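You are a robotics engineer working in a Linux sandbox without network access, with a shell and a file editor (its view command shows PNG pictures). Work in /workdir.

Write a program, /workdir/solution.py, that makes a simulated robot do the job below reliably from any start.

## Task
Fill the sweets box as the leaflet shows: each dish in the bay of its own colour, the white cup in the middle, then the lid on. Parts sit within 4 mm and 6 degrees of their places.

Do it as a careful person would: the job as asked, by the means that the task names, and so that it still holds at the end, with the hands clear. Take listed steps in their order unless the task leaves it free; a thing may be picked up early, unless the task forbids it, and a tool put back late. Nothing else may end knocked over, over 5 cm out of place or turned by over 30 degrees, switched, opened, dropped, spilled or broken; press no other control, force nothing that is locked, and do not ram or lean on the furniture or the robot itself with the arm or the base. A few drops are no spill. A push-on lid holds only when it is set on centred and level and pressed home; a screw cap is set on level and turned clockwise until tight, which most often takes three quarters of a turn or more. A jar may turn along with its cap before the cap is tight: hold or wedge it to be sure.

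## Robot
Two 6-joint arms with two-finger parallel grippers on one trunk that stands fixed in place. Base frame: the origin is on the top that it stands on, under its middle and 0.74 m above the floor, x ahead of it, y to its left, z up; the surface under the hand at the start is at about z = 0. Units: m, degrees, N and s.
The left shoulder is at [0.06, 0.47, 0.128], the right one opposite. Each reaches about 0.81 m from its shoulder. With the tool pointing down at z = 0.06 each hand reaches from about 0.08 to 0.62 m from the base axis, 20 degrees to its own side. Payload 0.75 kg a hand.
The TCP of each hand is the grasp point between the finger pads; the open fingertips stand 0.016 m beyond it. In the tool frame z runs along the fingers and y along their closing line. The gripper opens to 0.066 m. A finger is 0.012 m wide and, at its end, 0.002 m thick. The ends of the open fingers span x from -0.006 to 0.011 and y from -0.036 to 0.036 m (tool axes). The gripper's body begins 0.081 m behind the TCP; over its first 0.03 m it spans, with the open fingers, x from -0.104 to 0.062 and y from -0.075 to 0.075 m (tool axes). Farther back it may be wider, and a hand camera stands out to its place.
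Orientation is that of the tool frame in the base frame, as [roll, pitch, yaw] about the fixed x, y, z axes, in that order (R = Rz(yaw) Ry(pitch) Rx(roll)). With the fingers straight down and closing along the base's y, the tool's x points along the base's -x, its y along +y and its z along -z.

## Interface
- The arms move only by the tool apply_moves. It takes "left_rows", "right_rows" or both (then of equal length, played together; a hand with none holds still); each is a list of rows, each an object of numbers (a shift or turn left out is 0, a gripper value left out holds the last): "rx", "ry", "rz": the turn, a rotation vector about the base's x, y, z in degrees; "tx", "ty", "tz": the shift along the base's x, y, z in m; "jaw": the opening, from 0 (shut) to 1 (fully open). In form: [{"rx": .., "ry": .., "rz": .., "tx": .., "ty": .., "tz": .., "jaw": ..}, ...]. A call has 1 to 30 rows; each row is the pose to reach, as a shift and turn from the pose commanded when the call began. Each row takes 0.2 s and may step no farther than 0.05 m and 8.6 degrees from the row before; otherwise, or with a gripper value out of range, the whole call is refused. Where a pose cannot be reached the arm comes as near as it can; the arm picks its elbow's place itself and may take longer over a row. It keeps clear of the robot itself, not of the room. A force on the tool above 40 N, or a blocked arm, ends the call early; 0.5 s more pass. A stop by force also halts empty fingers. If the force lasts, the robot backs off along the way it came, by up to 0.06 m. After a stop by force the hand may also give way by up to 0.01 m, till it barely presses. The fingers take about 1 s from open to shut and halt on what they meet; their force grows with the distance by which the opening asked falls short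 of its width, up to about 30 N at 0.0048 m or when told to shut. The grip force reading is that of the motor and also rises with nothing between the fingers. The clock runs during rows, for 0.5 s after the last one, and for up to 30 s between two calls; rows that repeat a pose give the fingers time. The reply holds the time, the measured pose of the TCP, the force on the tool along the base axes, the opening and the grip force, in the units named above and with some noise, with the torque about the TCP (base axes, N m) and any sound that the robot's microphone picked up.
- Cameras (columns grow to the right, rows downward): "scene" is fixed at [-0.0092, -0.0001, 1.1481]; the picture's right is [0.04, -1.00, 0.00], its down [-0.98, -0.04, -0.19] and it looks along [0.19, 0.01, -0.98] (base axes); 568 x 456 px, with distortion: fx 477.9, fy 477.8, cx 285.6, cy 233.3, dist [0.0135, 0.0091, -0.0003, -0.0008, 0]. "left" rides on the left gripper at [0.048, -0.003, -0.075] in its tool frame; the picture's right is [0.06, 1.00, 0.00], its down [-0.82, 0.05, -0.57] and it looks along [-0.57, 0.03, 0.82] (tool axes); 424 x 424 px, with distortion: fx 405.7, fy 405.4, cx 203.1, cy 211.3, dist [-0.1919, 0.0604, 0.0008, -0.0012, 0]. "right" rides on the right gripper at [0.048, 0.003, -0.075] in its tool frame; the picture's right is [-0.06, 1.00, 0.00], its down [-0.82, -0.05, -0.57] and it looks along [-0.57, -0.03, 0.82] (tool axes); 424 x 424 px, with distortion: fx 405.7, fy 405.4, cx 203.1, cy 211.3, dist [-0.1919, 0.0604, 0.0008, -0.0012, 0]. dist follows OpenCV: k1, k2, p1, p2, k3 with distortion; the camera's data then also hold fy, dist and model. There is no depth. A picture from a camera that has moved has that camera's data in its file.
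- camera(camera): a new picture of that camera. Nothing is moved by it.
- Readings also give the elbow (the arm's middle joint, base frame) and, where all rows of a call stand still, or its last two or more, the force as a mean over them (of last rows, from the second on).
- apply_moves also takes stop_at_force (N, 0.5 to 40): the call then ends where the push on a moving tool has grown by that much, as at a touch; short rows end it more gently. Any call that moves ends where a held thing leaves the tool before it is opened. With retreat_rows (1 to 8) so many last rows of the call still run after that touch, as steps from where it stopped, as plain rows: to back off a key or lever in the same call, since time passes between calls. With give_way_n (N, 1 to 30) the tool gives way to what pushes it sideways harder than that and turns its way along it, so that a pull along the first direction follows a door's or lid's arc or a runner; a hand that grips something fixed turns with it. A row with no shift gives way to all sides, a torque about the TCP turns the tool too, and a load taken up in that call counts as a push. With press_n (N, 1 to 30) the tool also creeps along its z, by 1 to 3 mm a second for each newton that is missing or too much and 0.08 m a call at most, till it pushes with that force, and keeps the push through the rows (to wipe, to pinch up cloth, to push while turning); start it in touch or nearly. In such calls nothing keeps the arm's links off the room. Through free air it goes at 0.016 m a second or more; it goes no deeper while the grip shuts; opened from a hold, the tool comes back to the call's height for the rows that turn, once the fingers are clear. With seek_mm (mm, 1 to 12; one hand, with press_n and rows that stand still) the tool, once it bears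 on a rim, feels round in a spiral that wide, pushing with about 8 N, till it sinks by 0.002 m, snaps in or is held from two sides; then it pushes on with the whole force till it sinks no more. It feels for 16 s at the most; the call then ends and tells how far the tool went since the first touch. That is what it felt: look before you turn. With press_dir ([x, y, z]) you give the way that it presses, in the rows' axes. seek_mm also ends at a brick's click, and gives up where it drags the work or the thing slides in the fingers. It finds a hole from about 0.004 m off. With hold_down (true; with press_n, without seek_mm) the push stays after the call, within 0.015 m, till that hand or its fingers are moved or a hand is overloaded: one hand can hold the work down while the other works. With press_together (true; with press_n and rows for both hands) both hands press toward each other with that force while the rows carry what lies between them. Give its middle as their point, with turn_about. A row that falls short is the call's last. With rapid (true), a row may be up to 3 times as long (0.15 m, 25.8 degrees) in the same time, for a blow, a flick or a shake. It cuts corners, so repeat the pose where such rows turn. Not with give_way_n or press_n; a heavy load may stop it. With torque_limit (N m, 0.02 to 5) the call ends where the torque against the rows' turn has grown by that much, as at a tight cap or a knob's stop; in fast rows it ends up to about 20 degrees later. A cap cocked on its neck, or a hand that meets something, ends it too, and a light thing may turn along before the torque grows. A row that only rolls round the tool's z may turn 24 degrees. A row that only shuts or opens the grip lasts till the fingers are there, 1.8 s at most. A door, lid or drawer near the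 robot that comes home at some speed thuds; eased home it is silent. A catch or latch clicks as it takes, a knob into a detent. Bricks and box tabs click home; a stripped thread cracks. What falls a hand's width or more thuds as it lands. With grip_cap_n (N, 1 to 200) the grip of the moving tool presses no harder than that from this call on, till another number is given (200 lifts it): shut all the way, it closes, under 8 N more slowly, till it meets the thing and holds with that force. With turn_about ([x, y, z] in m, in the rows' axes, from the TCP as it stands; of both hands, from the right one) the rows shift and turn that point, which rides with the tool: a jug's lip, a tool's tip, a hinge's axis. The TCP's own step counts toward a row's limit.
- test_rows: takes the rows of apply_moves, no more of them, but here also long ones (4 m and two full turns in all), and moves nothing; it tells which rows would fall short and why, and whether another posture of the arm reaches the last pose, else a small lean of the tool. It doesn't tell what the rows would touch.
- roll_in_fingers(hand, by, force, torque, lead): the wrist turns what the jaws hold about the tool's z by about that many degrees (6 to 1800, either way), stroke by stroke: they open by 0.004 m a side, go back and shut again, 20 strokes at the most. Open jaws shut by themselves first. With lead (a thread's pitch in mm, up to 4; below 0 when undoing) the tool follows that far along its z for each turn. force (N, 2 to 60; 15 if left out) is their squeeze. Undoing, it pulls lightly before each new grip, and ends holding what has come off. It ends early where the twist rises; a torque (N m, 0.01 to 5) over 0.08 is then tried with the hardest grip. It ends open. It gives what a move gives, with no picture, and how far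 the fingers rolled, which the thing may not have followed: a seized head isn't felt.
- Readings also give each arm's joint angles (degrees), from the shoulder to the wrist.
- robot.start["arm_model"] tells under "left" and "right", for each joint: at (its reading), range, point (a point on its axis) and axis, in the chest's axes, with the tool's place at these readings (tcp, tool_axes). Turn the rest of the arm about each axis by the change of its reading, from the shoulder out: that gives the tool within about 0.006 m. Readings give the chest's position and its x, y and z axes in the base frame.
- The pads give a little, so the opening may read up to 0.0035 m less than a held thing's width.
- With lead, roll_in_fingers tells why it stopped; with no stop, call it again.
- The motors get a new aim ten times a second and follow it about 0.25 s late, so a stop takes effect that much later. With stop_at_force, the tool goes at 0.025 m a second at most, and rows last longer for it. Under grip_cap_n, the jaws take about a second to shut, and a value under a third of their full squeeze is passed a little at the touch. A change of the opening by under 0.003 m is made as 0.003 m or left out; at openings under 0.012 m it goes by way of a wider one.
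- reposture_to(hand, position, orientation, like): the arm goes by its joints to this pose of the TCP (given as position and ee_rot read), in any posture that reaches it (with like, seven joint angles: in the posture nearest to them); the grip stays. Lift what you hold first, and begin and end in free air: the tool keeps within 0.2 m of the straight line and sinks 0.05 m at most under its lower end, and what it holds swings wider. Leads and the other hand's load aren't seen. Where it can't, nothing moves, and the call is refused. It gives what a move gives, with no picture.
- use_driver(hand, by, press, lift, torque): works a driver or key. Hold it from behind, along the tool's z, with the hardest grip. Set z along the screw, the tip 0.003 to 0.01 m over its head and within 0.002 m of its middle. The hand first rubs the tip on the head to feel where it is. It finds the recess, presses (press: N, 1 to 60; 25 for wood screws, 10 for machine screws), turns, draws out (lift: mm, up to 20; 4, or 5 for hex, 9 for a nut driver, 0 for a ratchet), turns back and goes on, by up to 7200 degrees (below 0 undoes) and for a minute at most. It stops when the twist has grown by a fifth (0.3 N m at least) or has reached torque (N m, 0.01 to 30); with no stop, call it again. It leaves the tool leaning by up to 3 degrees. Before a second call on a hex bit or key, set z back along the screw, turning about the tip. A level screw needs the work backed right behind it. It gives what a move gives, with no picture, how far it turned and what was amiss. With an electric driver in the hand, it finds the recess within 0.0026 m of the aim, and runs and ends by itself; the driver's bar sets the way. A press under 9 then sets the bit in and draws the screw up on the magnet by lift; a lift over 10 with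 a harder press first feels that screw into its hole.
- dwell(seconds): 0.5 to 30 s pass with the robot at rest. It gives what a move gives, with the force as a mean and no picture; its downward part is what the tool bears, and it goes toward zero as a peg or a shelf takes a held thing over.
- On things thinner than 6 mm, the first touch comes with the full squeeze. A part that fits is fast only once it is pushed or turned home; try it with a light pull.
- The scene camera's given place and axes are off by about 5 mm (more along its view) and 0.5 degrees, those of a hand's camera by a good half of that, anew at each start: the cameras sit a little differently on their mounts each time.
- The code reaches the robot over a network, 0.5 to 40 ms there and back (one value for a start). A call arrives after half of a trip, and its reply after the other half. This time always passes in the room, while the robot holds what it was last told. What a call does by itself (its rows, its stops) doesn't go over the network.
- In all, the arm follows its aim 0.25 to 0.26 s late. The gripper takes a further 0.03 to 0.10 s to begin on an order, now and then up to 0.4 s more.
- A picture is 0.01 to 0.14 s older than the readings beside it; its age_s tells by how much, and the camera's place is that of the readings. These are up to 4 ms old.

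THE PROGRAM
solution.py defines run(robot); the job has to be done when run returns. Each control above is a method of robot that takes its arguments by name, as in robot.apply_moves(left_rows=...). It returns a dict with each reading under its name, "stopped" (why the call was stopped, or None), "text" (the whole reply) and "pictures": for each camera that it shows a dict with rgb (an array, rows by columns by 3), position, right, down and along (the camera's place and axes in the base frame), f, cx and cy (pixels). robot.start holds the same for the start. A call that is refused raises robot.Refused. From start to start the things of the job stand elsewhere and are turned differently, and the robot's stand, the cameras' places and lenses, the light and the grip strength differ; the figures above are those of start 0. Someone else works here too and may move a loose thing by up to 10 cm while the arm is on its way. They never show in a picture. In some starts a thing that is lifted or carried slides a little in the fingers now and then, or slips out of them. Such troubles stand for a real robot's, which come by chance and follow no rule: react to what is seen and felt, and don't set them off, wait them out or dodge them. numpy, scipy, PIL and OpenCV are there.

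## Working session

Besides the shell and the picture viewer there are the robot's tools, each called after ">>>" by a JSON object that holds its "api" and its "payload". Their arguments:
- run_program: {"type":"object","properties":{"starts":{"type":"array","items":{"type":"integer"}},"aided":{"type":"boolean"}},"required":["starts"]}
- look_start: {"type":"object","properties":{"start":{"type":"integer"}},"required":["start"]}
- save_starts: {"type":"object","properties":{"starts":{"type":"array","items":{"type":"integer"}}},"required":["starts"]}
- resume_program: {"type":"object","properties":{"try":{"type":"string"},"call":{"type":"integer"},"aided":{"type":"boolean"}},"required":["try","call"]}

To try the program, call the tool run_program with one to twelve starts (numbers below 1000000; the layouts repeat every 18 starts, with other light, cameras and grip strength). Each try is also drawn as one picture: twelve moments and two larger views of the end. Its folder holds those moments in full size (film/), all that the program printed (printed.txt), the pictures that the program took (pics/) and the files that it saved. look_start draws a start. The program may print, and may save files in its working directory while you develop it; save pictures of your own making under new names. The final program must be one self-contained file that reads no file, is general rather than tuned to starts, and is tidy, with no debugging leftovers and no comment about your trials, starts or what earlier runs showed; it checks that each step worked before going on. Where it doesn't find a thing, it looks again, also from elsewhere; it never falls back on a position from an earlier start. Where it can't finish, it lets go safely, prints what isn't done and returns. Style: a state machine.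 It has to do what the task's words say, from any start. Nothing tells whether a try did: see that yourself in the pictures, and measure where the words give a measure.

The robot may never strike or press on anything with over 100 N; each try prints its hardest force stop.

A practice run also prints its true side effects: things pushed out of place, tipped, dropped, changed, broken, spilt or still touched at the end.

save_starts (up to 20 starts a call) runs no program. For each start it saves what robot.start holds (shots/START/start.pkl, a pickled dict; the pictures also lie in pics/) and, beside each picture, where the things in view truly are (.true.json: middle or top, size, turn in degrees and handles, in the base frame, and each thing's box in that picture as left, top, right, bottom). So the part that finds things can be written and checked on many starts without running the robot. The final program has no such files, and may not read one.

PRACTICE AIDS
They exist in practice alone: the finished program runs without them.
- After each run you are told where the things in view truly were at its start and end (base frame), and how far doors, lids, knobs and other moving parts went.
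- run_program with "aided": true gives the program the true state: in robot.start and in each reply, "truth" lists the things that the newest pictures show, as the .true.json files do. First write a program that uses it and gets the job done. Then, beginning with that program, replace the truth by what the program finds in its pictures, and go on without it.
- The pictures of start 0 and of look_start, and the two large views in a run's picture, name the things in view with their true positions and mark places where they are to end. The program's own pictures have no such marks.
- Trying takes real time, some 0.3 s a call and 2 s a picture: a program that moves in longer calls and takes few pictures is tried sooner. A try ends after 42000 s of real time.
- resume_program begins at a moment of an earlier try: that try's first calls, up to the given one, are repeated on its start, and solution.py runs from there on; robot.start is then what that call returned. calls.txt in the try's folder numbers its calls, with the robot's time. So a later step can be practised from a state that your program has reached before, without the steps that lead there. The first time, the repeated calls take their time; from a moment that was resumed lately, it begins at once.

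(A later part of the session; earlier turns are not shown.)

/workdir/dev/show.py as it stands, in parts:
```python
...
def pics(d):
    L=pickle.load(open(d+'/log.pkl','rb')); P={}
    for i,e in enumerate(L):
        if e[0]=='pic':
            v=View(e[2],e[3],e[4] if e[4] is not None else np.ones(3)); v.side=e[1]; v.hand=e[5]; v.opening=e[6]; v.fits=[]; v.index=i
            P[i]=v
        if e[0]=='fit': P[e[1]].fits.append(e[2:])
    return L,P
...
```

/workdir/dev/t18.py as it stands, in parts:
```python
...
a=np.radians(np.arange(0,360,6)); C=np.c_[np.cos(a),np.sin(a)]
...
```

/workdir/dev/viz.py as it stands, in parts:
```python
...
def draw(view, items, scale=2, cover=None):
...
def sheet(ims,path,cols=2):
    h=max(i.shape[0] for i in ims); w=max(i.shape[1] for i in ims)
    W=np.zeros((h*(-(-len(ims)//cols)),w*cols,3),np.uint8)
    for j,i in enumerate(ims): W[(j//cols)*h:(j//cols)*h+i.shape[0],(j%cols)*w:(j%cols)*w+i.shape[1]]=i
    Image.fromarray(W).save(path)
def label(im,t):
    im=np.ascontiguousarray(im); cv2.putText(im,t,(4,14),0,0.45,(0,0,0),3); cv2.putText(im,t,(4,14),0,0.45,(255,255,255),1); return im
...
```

>>> {"api": "run_program", "payload": {"starts": [8,9,10,11,12,13,14,15], "aided": true}}

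```text
start 8: the program ran to its end; ended at 718 s after 482 calls; force stops 0; side effects: none; picture: runs/023_start8/film.png
truly, at the start (base frame, m): lacquer sweets box middle [0.335, -0.07, 0.01], turned -90.0 degrees; candied coconut dish middle [0.23, 0.261, 0.025], turned 163.0 degrees; candied ginger dish middle [0.193, 0.072, 0.015], turned 84.0 degrees; candied kumquat dish middle [0.261, 0.166, 0.025], turned -174.0 degrees; candied lotus seed dish middle [0.357, 0.258, 0.025], turned 92.0 degrees; candied tamarind dish middle [0.484, 0.273, 0.025], turned 148.0 degrees; candied winter melon dish middle [0.187, -0.141, 0.015], turned 69.0 degrees; melon seed cup middle [0.196, -0.295, 0.027], turned -39.0 degrees; sweets box lid middle [0.415, -0.34, 0.05], turned -90.0 degrees; sweet dish board middle [0.37, 0.196, 0.005], turned -88.0 degrees; sweets lid board middle [0.365, -0.339, 0.005], turned -90.0 degrees; sweets box leaflet middle [0.653, -0.095, 0.133], turned -91.0 degrees
truly, at the end (base frame, m): lacquer sweets box middle [0.335, -0.071, 0.01], turned -90.0 degrees; candied coconut dish middle [0.391, -0.071, 0.021], turned -90.0 degrees; candied ginger dish middle [0.363, -0.023, 0.021], turned -31.0 degrees; candied kumquat dish middle [0.306, -0.023, 0.021], turned 30.0 degrees; candied lotus seed dish middle [0.28, -0.071, 0.021], turned 90.0 degrees; candied tamarind dish middle [0.308, -0.119, 0.021], turned 150.0 degrees; candied winter melon dish middle [0.362, -0.121, 0.021], turned -150.0 degrees; melon seed cup middle [0.336, -0.072, 0.028], turned -91.0 degrees; sweets box lid middle [0.336, -0.072, 0.046], turned -90.0 degrees; sweets lid board middle [0.365, -0.339, 0.005], turned -90.0 degrees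; sweet dish board middle [0.37, 0.196, 0.005], turned -88.0 degrees
Interrupted in step 'deliver': practice drop
Interrupted in step 'deliver': practice drop
Interrupted in step 'deliver': practice drop
Interrupted in step 'deliver': practice drop
Interrupted in step 'deliver': practice drop
The box is filled and its lid is on.
tries [1, 1, 1, 1, 1, 4, 1, 3] t 718.2

start 9: the program ran to its end; ended at 664 s after 538 calls; force stops 0; side effects: none; picture: runs/023_start9/film.png
truly, at the start (base frame, m): lacquer sweets box middle [0.274, -0.036, 0.01], turned -87.0 degrees; candied coconut dish middle [0.272, 0.152, 0.025], turned -28.0 degrees; candied ginger dish middle [0.48, 0.352, 0.024], turned -139.0 degrees; candied kumquat dish middle [0.434, -0.013, 0.015], turned 75.0 degrees; candied lotus seed dish middle [0.35, 0.408, 0.015], turned 57.0 degrees; candied tamarind dish middle [0.121, 0.208, 0.015], turned 109.0 degrees; candied winter melon dish middle [0.185, 0.365, 0.025], turned -136.0 degrees; melon seed cup middle [0.181, -0.304, 0.032], turned -78.0 degrees; sweets box lid middle [0.37, -0.422, 0.05], turned 163.0 degrees; sweets box leaflet middle [0.6, -0.012, 0.133], turned -87.0 degrees; sweet dish board middle [0.325, 0.25, 0.005], turned -90.0 degrees; sweets lid board middle [0.315, -0.323, 0.005], turned -89.0 degrees
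truly, at the end (base frame, m): lacquer sweets box middle [0.274, -0.037, 0.01], turned -87.0 degrees; candied coconut dish middle [0.331, -0.034, 0.021], turned -88.0 degrees; candied ginger dish middle [0.3, 0.012, 0.021], turned -28.0 degrees; candied kumquat dish middle [0.244, 0.012, 0.021], turned 33.0 degrees; candied lotus seed dish middle [0.219, -0.039, 0.021], turned 93.0 degrees; candied tamarind dish middle [0.249, -0.088, 0.021], turned 153.0 degrees; candied winter melon dish middle [0.304, -0.083, 0.021], turned -147.0 degrees; melon seed cup middle [0.274, -0.036, 0.028], turned -87.0 degrees; sweets box lid middle [0.275, -0.036, 0.046], turned -148.0 degrees; sweets lid board middle [0.315, -0.323, 0.005], turned -89.0 degrees; sweet dish board middle [0.325, 0.25, 0.005], turned -90.0 degrees; cake box leaflet middle [0.03, -0.851, 0.133], turned 0.0 degrees
Interrupted in step 'deliver': practice drop
Interrupted in step 'deliver': practice drop
Interrupted in step 'deliver': practice drop
Interrupted in step 'deliver': practice drop
The box is filled and its lid is on.
tries [2, 2, 1, 1, 1, 3, 2, 1] t 663.6

start 10: the program ran to its end; ended at 796 s after 530 calls; force stops 0; side effects: none; picture: runs/023_start10/film.png
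truly, at the start (base frame, m): lacquer sweets box middle [0.362, -0.06, 0.01], turned -90.0 degrees; candied coconut dish middle [0.369, 0.113, 0.025], turned 151.0 degrees; candied ginger dish middle [0.233, 0.36, 0.021], turned -98.0 degrees; candied kumquat dish middle [0.202, 0.237, 0.025], turned -57.0 degrees; candied lotus seed dish middle [0.328, 0.274, 0.025], turned 94.0 degrees; candied tamarind dish middle [0.447, 0.236, 0.025], turned 137.0 degrees; candied winter melon dish middle [0.178, -0.021, 0.015], turned 113.0 degrees; melon seed cup middle [0.244, -0.397, 0.032], turned 121.0 degrees; sweets box lid middle [0.418, -0.348, 0.05], turned -88.0 degrees; sweet dish board middle [0.342, 0.213, 0.005], turned -86.0 degrees; sweets box leaflet middle [0.655, -0.04, 0.133], turned -88.0 degrees; sweets lid board middle [0.368, -0.35, 0.005], turned -88.0 degrees
truly, at the end (base frame, m): lacquer sweets box middle [0.362, -0.059, 0.01], turned -90.0 degrees; candied coconut dish middle [0.418, -0.059, 0.021], turned -90.0 degrees; candied ginger dish middle [0.39, -0.011, 0.021], turned -32.0 degrees; candied kumquat dish middle [0.335, -0.012, 0.021], turned 30.0 degrees; candied lotus seed dish middle [0.307, -0.059, 0.021], turned 89.0 degrees; candied tamarind dish middle [0.335, -0.109, 0.021], turned 150.0 degrees; candied winter melon dish middle [0.39, -0.108, 0.021], turned -150.0 degrees; melon seed cup middle [0.363, -0.06, 0.028], turned 90.0 degrees; sweets box lid middle [0.363, -0.058, 0.046], turned -90.0 degrees; sweets lid board middle [0.368, -0.35, 0.005], turned -88.0 degrees; sweet dish board middle [0.342, 0.213, 0.005], turned -86.0 degrees
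Interrupted in step 'deliver': practice drop
Interrupted in step 'deliver': practice drop
Interrupted in step 'deliver': practice drop
The box is filled and its lid is on.
tries [2, 2, 1, 1, 1, 1, 1, 3] t 796.2

start 11: the program ran to its end; ended at 388 s after 189 calls; force stops 0; side effects: none; picture: runs/023_start11/film.png
truly, at the start (base frame, m): lacquer sweets box middle [0.357, -0.066, 0.01], turned -95.0 degrees; candied coconut dish middle [0.33, 0.166, 0.025], turned -99.0 degrees; candied ginger dish middle [0.214, 0.306, 0.025], turned -122.0 degrees; candied kumquat dish middle [0.436, 0.169, 0.025], turned -148.0 degrees; candied lotus seed dish middle [0.323, 0.358, 0.025], turned -94.0 degrees; candied tamarind dish middle [0.513, 0.271, 0.025], turned 92.0 degrees; candied winter melon dish middle [0.198, -0.01, 0.015], turned 89.0 degrees; melon seed cup middle [0.185, -0.231, 0.022], turned 31.0 degrees; sweets box lid middle [0.423, -0.333, 0.05], turned -91.0 degrees; sweet dish board middle [0.35, 0.225, 0.005], turned -99.0 degrees; sweets lid board middle [0.373, -0.332, 0.005], turned -91.0 degrees; sweets box leaflet middle [0.658, -0.089, 0.133], turned -91.0 degrees
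truly, at the end (base frame, m): lacquer sweets box middle [0.357, -0.066, 0.01], turned -95.0 degrees; candied coconut dish middle [0.101, -0.164, 0.015], turned -91.0 degrees; candied ginger dish middle [0.214, 0.306, 0.025], turned -122.0 degrees; candied kumquat dish middle [0.436, 0.169, 0.025], turned -148.0 degrees; candied lotus seed dish middle [0.323, 0.358, 0.025], turned -94.0 degrees; candied tamarind dish middle [0.513, 0.271, 0.025], turned 92.0 degrees; candied winter melon dish middle [0.198, -0.01, 0.015], turned 89.0 degrees; melon seed cup middle [0.185, -0.231, 0.022], turned 31.0 degrees; sweets box lid middle [0.423, -0.333, 0.05], turned -91.0 degrees; sweets lid board middle [0.373, -0.332, 0.005], turned -91.0 degrees; sweet dish board middle [0.35, 0.225, 0.005], turned -99.0 degrees
Interrupted in step 'deliver': practice drop
Interrupted in step 'deliver': stopped in row 2 (right hand): the held thing left the tool; the commanded pose is now the measured one
Not in place: the red dish, the blue dish, the green dish, the purple dish, the yellow dish, the pink dish, the white cup, the lid
tries [9, 0, 0, 0, 0, 0, 0, 0] t 388.1

start 12: the program ran to its end; ended at 865 s after 537 calls; force stops 0; side effects: none; picture: runs/023_start12/film.png
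truly, at the start (base frame, m): lacquer sweets box middle [0.325, -0.089, 0.01], turned -87.0 degrees; candied coconut dish middle [0.526, 0.243, 0.021], turned 74.0 degrees; candied ginger dish middle [0.189, 0.286, 0.022], turned -110.0 degrees; candied kumquat dish middle [0.394, 0.114, 0.025], turned -124.0 degrees; candied lotus seed dish middle [0.336, 0.291, 0.025], turned 122.0 degrees; candied tamarind dish middle [0.433, 0.259, 0.025], turned 93.0 degrees; candied winter melon dish middle [0.24, 0.096, 0.025], turned -16.0 degrees; melon seed cup middle [0.252, -0.395, 0.032], turned -4.0 degrees; sweets box lid middle [0.401, -0.383, 0.05], turned 87.0 degrees; sweet dish board middle [0.357, 0.193, 0.005], turned -87.0 degrees; sweets lid board middle [0.344, -0.373, 0.005], turned -90.0 degrees; sweets box leaflet middle [0.66, -0.078, 0.133], turned -88.0 degrees
truly, at the end (base frame, m): lacquer sweets box middle [0.325, -0.09, 0.01], turned -87.0 degrees; candied coconut dish middle [0.381, -0.087, 0.021], turned -86.0 degrees; candied ginger dish middle [0.35, -0.039, 0.021], turned -27.0 degrees; candied kumquat dish middle [0.295, -0.044, 0.021], turned 33.0 degrees; candied lotus seed dish middle [0.269, -0.092, 0.021], turned 93.0 degrees; candied tamarind dish middle [0.3, -0.139, 0.021], turned 153.0 degrees; candied winter melon dish middle [0.355, -0.138, 0.021], turned -147.0 degrees; melon seed cup middle [0.324, -0.09, 0.028], turned -27.0 degrees; sweets box lid middle [0.325, -0.089, 0.046], turned 93.0 degrees; sweets lid board middle [0.344, -0.373, 0.005], turned -90.0 degrees; sweet dish board middle [0.357, 0.193, 0.005], turned -87.0 degrees
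Interrupted in step 'deliver': stopped in row 10 (left hand): the held thing left the tool; the commanded pose is now the measured one
Interrupted in step 'deliver': practice drop
Interrupted in step 'deliver': practice drop
Interrupted in step 'deliver': stopped in row 7 (left hand): the held thing left the tool; the commanded pose is now the measured one
Interrupted in step 'deliver': practice drop
Interrupted in step 'deliver': practice drop
Interrupted in step 'deliver': practice drop
The box is filled and its lid is on.
tries [4, 1, 2, 1, 2, 2, 1, 3] t 865.1

start 13: the program ran to its end; ended at 808 s after 392 calls; force stops 0; side effects: none; picture: runs/023_start13/film.png
truly, at the start (base frame, m): lacquer sweets box middle [0.331, 0.029, 0.01], turned -95.0 degrees; candied coconut dish middle [0.53, 0.342, 0.024], turned -24.0 degrees; candied ginger dish middle [0.212, 0.335, 0.023], turned -173.0 degrees; candied kumquat dish middle [0.427, 0.384, 0.025], turned 81.0 degrees; candied lotus seed dish middle [0.167, 0.215, 0.015], turned 137.0 degrees; candied tamarind dish middle [0.332, 0.423, 0.025], turned 110.0 degrees; candied winter melon dish middle [0.432, 0.219, 0.025], turned -138.0 degrees; melon seed cup middle [0.167, -0.153, 0.022], turned 148.0 degrees; sweets box lid middle [0.396, -0.364, 0.049], turned -101.0 degrees; sweet dish board middle [0.375, 0.3, 0.005], turned -90.0 degrees; sweets lid board middle [0.337, -0.27, 0.005], turned -99.0 degrees; sweets box leaflet middle [0.65, 0.02, 0.133], turned -91.0 degrees
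truly, at the end (base frame, m): lacquer sweets box middle [0.331, 0.028, 0.01], turned -95.0 degrees; candied coconut dish middle [0.388, 0.025, 0.021], turned -95.0 degrees; candied ginger dish middle [0.363, 0.074, 0.021], turned -35.0 degrees; candied kumquat dish middle [0.307, 0.079, 0.021], turned 25.0 degrees; candied lotus seed dish middle [0.275, 0.033, 0.021], turned 85.0 degrees; candied tamarind dish middle [0.331, 0.033, 0.036], turned 122.0 degrees; candied winter melon dish middle [0.432, 0.219, 0.025], turned -138.0 degrees; melon seed cup middle [0.167, -0.153, 0.022], turned 148.0 degrees; sweets box lid middle [0.396, -0.364, 0.049], turned -101.0 degrees; sweet dish board middle [0.375, 0.3, 0.005], turned -90.0 degrees; sweets lid board middle [0.337, -0.27, 0.005], turned -99.0 degrees; cake box leaflet middle [0.08, -0.801, 0.133], turned 0.0 degrees
Interrupted in step 'deliver': practice drop
Interrupted in step 'deliver': practice drop
Not in place: the yellow dish, the pink dish, the white cup, the lid
tries [1, 1, 1, 1, 1, 0, 0, 0] t 808.2

start 14: the program ran to its end; ended at 706 s after 490 calls; force stops 0; side effects: none; picture: runs/023_start14/film.png
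truly, at the start (base frame, m): lacquer sweets box middle [0.326, 0.018, 0.01], turned -89.0 degrees; candied coconut dish middle [0.17, 0.227, 0.015], turned 55.0 degrees; candied ginger dish middle [0.364, 0.226, 0.025], turned -129.0 degrees; candied kumquat dish middle [0.455, 0.238, 0.025], turned 90.0 degrees; candied lotus seed dish middle [0.538, 0.392, 0.023], turned 3.0 degrees; candied tamarind dish middle [0.432, 0.41, 0.025], turned 92.0 degrees; candied winter melon dish middle [0.19, 0.359, 0.019], turned -65.0 degrees; melon seed cup middle [0.484, -0.038, 0.022], turned 31.0 degrees; sweets box lid middle [0.218, -0.274, 0.049], turned 143.0 degrees; sweet dish board middle [0.375, 0.3, 0.005], turned -90.0 degrees; sweets lid board middle [0.374, -0.264, 0.005], turned -89.0 degrees; sweets box leaflet middle [0.664, 0.029, 0.133], turned -90.0 degrees
truly, at the end (base frame, m): lacquer sweets box middle [0.326, 0.018, 0.01], turned -88.0 degrees; candied coconut dish middle [0.383, 0.021, 0.021], turned -89.0 degrees; candied ginger dish middle [0.353, 0.068, 0.021], turned -28.0 degrees; candied kumquat dish middle [0.296, 0.066, 0.021], turned 32.0 degrees; candied lotus seed dish middle [0.27, 0.017, 0.021], turned 92.0 degrees; candied tamarind dish middle [0.301, -0.031, 0.021], turned 152.0 degrees; candied winter melon dish middle [0.355, -0.03, 0.021], turned -148.0 degrees; melon seed cup middle [0.327, 0.018, 0.028], turned -28.0 degrees; sweets box lid middle [0.326, 0.02, 0.046], turned -148.0 degrees; sweet dish board middle [0.375, 0.3, 0.005], turned -90.0 degrees; sweets lid board middle [0.374, -0.264, 0.005], turned -89.0 degrees; cake box leaflet middle [0.08, -0.801, 0.133], turned 0.0 degrees
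Interrupted in step 'deliver': stopped in row 12 (left hand): the held thing left the tool; the commanded pose is now the measured one
Interrupted in step 'deliver': practice drop
Interrupted in step 'grip': stopped in row 6 (right hand): the held thing left the tool; the commanded pose is now the measured one
Interrupted in step 'deliver': practice drop
Interrupted in step 'deliver': practice drop
The box is filled and its lid is on.
tries [1, 2, 1, 2, 2, 2, 2, 2] t 705.9

start 15: the program ran to its end; ended at 832 s after 434 calls; force stops 0; side effects: none; picture: runs/023_start15/film.png
truly, at the start (base frame, m): lacquer sweets box middle [0.252, -0.023, 0.01], turned -93.0 degrees; candied coconut dish middle [0.269, 0.409, 0.022], turned 96.0 degrees; candied ginger dish middle [0.299, 0.308, 0.025], turned 180.0 degrees; candied kumquat dish middle [0.314, 0.182, 0.025], turned -137.0 degrees; candied lotus seed dish middle [0.124, 0.177, 0.015], turned -86.0 degrees; candied tamarind dish middle [0.411, 0.339, 0.025], turned 72.0 degrees; candied winter melon dish middle [0.207, 0.189, 0.025], turned -84.0 degrees; melon seed cup middle [0.18, -0.306, 0.032], turned -135.0 degrees; sweets box lid middle [0.375, -0.29, 0.05], turned -90.0 degrees; sweet dish board middle [0.3, 0.261, 0.005], turned -84.0 degrees; sweets box leaflet middle [0.608, -0.019, 0.133], turned -89.0 degrees; sweets lid board middle [0.325, -0.29, 0.005], turned -90.0 degrees
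truly, at the end (base frame, m): lacquer sweets box middle [0.252, -0.023, 0.01], turned -93.0 degrees; candied coconut dish middle [0.309, -0.026, 0.021], turned -92.0 degrees; candied ginger dish middle [0.283, 0.025, 0.021], turned -32.0 degrees; candied kumquat dish middle [0.227, 0.026, 0.021], turned 27.0 degrees; candied lotus seed dish middle [0.195, -0.022, 0.021], turned 87.0 degrees; candied tamarind dish middle [0.253, -0.056, 0.043], turned 114.0 degrees; candied winter melon dish middle [0.207, 0.19, 0.025], turned -84.0 degrees; melon seed cup middle [0.18, -0.306, 0.032], turned -135.0 degrees; sweets box lid middle [0.375, -0.29, 0.05], turned -90.0 degrees; sweets lid board middle [0.325, -0.29, 0.005], turned -90.0 degrees; sweet dish board middle [0.3, 0.261, 0.005], turned -84.0 degrees
Interrupted in step 'deliver': practice drop
Interrupted in step 'deliver': practice drop
Not in place: the yellow dish, the pink dish, the white cup, the lid
tries [2, 1, 1, 3, 1, 0, 0, 0] t 831.9
```

```bash
cd /workdir/dev; awk '$1>=95' ../runs/023_start11/notes.txt | grep -vE ' down |track box' | cut -c1-120 | head -120; for s in 13 15; do grep -E 'TILTED|DROP' ../runs/023_start$s/notes.txt; done; cat > t51.py <<'E'
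from show import *
ims=[]
for st in (13,15):
    L,P=pics(f'/workdir/runs/023_start{st}')
    d=max(i for i,e in enumerate(L) if e[0]=='note' and e[1].startswith('DROP'))
    ids=[i for i in P if i>d and P[i].side!='scene'][:4]
    ims+=[label(draw(P[i],[],1),f'{st}:{i}') for i in ids]
    del L,P
sheet(ims,'/tmp/a.png',4)
E
python t51.py
```

```text
96 STATE choose None right 77.80
97 plan red left 3.0 [0.0, 0.0, 0.0] [100.0, -80.0, 30.0]
98 STATE approach red right 77.80
106 track red 0.99568963 231 moved [-4.5, 1.3, 1.2] [-0.2, -0.1, -0.5]
108 off 0.02 [-8.2, -11.9, -50.5] [0.0, 0.4, -0.3]
112 track red 0.98634815 289 moved [0.3, -0.2, 0.3] [0.6, -0.1, -0.0]
114 off 0.02 [-0.9, 0.5, -0.5] [0.7, 0.1, -0.2]
118 track red 0.9430894 348 moved [-0.4, 0.1, 0.1] [-0.0, 0.1, -0.1]
120 off 0 [0.2, -0.1, -0.5] [0.1, 0.0, -0.2]
121 STATE grip red left 90.80
123 grip 50.20 32.90
127 track red 0.9622642 306 moved [-1.6, 0.2, 0.1] [-0.1, 0.2, -0.2]
129 STATE deliver red left 94.20
137 track red 0.97492164 311 moved [0.3, 0.2, 0.2] [-0.5, 0.3, 0.1]
139 STATE lower red left 101.20
143 track red 0.97492164 311 moved [0.0, 0.0, -0.0] [-0.0, 0.3, -0.0]
145 off 14.00 [1.2, -0.0, -1.3] [-0.1, -0.1, -0.0]
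146 STATE set_down red left 103.50
175 STATE find red left 115.20
176 lead red 0 1.00 0 [98.8, -80.8, 31.5]
186 spot red 0.9806452 152 [97.3, -75.8, 26.3] -29.58 6.16
188 STATE choose red right 132.70
189 plan red right 0.00 [0.0, 0.0, 0.0] seat
190 STATE preview red right 132.70
198 STATE approach red right 139.00
206 track red 0.973913 224 moved [-3.2, -4.3, 1.7] [-2.1, -1.6, 0.8]
208 off 0.02 [-0.0, 14.0, -47.2] [-3.2, -1.1, 1.1]
212 track red 1.0 340 moved [-0.7, -0.8, 0.6] [-1.8, -0.9, 0.0]
214 off 0.02 [-1.4, 4.7, 6.1] [-0.8, -1.2, 0.2]
218 track red 0.9936709 314 moved [0.3, 0.3, 0.1] [-0.4, -0.2, -0.1]
220 off 0.02 [0.8, 0.8, 0.4] [-0.4, -0.4, -0.3]
224 track red 0.98876405 352 moved [-0.3, -0.5, 0.0] [0.0, 0.3, 0.1]
226 off 0 [-0.9, -4.4, -1.2] [-0.1, 0.4, -0.2]
230 track red 0.9688312 373 moved [-0.1, -0.0, -0.1] [-0.0, -0.0, 0.0]
232 off 0 [0.2, -0.8, -0.2] [0.7, 0.0, 0.3]
233 STATE grip red right 152.40
235 grip 50.20 33.30
239 track red 0.9969697 329 moved [0.1, 0.1, 0.2] [-0.2, -0.3, -0.1]
241 STATE deliver red right 155.80
244 DROP 16 19
245 STOP practice drop
246 STATE recover red right 163.00
251 STATE find red right 166.20
257 track red 0.9918033 121 moved [-45.5, 12.5, 11.3] [0.6, -1.2, 15.9]
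259 track red 0.9918033 121 moved [-39.6, 8.4, 9.4] [1.5, -1.8, 16.1]
261 SEAT red [-46.5, 7.9, 11.1] [0.7, -1.1, 15.9]
267 track red LOST
269 track red 0.9662162 143 moved [0.6, -0.2, 0.6] [-0.6, 1.2, 0.3]
271 SEAT red [-45.9, 7.8, 11.8] [0.1, 0.2, 16.1]
279 track red 0.98373985 121 moved [-44.8, 12.8, 11.3] [-0.2, -0.5, 15.8]
281 track red 0.98373985 121 moved [-0.3, 0.1, -0.4] [-0.1, -0.3, -0.3]
283 SEAT red [-46.0, 7.9, 11.0] [-0.2, -0.3, 15.8]
284 STATE choose red right 183.90
285 plan red right 0.00 [0.0, 0.0, 0.0] seat
286 STATE approach red right 183.90
294 track red LOST
296 track red 0.965368 223 moved [-0.2, -0.0, 0.2] [0.2, 0.1, -0.1]
298 SEAT red [-46.2, 7.8, 11.2] [-0.0, -0.2, 15.7]
300 track red 0.9807692 255 moved [0.2, 0.2, -0.0] [0.0, -0.0, -0.0]
302 off 0.02 [-1.3, 14.8, -37.1] [0.8, -1.3, 0.7]
306 track red 0.9296636 304 moved [-1.2, -0.6, 0.3] [0.1, -0.1, 0.3]
308 off 0.02 [-1.7, 0.5, 3.3] [0.6, -0.5, 0.4]
312 track red 0.93281657 361 moved [-0.5, -0.1, 0.1] [0.0, 0.0, 0.2]
314 off 0 [0.1, -0.8, -0.3] [0.3, 0.2, -0.1]
315 STATE grip red right 196.10
317 grip 50.20 32.30
321 track red 0.92705166 305 moved [-0.4, -0.1, -0.1] [0.4, -0.2, -0.0]
323 STATE deliver red right 199.90
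327 STOP stopped in row 2 (right hand): the held thing left the tool; the commanded pose is now the measured one
328 STATE recover red right 202.00
333 STATE find red right 206.00
339 track red 0.982906 115 moved [-38.2, 16.7, 11.7] [0.7, -0.7, 23.6]
341 track red 0.9145299 107 moved [8.2, 5.7, 8.2] [0.1, -2.1, 7.2]
343 SEAT red [-39.8, 12.7, 11.5] [0.7, -0.6, 23.6]
349 track red 0.9932886 148 moved [-37.8, 17.2, 10.7] [0.0, 0.5, 23.6]
351 track red 0.9932432 147 moved [0.4, 0.2, -0.3] [-0.4, 1.1, -0.0]
353 SEAT red [-39.4, 12.9, 11.2] [0.4, 0.8, 23.6]
361 track red 0.9834711 119 moved [-37.4, 17.0, 11.5] [-0.6, -0.5, 23.2]
363 track red 1.0 122 moved [0.1, 0.1, 0.1] [-0.7, -0.7, -0.3]
365 SEAT red [-39.3, 13.1, 11.4] [-0.4, 0.1, 23.3]
366 STATE choose red right 222.50
367 plan red right 1.00 [0.0, -16.0, 0.0] seat
368 STATE approach red right 222.50
376 track red 1.0 186 moved [-38.5, 16.4, 10.9] [-0.8, -0.8, 23.3]
378 track red 0.9946524 186 moved [-0.3, -0.0, -0.0] [0.1, -0.4, -0.0]
380 SEAT red [-39.7, 13.0, 11.4] [-0.3, -0.4, 23.3]
382 track red 1.0 190 moved [0.0, 0.2, 0.5] [-0.0, 0.1, 0.0]
384 off 0.02 [-6.5, 13.6, -44.8] [0.0, -2.0, 0.5]
388 track red 0.96242774 333 moved [-2.2, -1.1, -0.3] [0.2, 0.4, 0.5]
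390 off 0.02 [-2.3, -1.1, 13.1] [1.2, -0.9, 0.5]
394 track red 0.97794116 266 moved [0.3, 0.2, 0.0] [-0.2, -0.4, -0.2]
396 off 0.02 [-0.2, -1.7, -2.4] [-0.2, 0.0, -0.1]
400 track red 0.94133335 353 moved [-0.8, -0.3, -0.2] [0.4, 0.6, 0.4]
402 off 0 [-1.5, 1.0, 1.4] [0.3, 0.2, 0.2]
403 STATE grip red right 236.00
405 grip 50.20 32.70
409 track red 0.9658385 311 moved [1.1, 0.9, -0.1] [0.1, -0.1, -0.1]
411 STATE deliver red right 239.40
419 track red 0.9628483 311 moved [-0.2, -0.2, 0.4] [-0.6, -0.5, -0.2]
423 STATE find_box red right 243.20
424 lead box 0 1.00 0 [359.7, -61.5, -4.4]
432 spot box 0.9723757 352 [361.1, -64.9, -0.7] -5.93 0.32
434 STATE deliver red left 257.60
442 track red 0.90993786 293 moved [-0.0, -0.1, 0.1] [-0.2, -0.1, -0.0]
446 STATE find_box red right 271.90
447 lead box 0 1.00 0 [361.1, -64.9, -0.7]
455 spot box 0.96899223 375 [361.3, -64.9, -0.6] -5.94 0.35
457 STATE deliver red left 287.00
465 track red 0.90849674 278 moved [0.2, 0.8, -7.1] [-3.3, 0.9, 0.3]
469 STATE find_box red right 301.40
470 lead box 0 1.00 0 [361.3, -64.9, -0.6]
478 spot box 0.97662336 376 [361.3, -64.7, -0.9] -5.85 0.36
480 STATE deliver red left 316.30
488 track red 0.8745875 265 moved [0.1, 0.8, -3.4] [-0.5, 0.2, -0.1]
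492 STATE find_box red right 330.60
493 lead box 0 1.00 0 [361.3, -64.7, -0.9]
501 spot box 0.97662336 376 [361.1, -65.0, -0.6] -5.95 0.35
503 STATE deliver red left 345.20
511 track red 0.90759075 275 moved [-0.1, 0.7, -0.4] [-0.2, -0.6, -0.2]
515 STATE find_box red right 359.40
280 DROP 26 29
680 TILTED candied tamarind dish 77 [0.331, 0.033, 0.036]
681 DROP 23 27
598 TILTED candied lotus seed dish 29 [0.17, 0.063, 0.025]
599 DROP 13 19
824 TILTED candied tamarind dish 90 [0.253, -0.056, 0.043]
825 DROP 21 27
```

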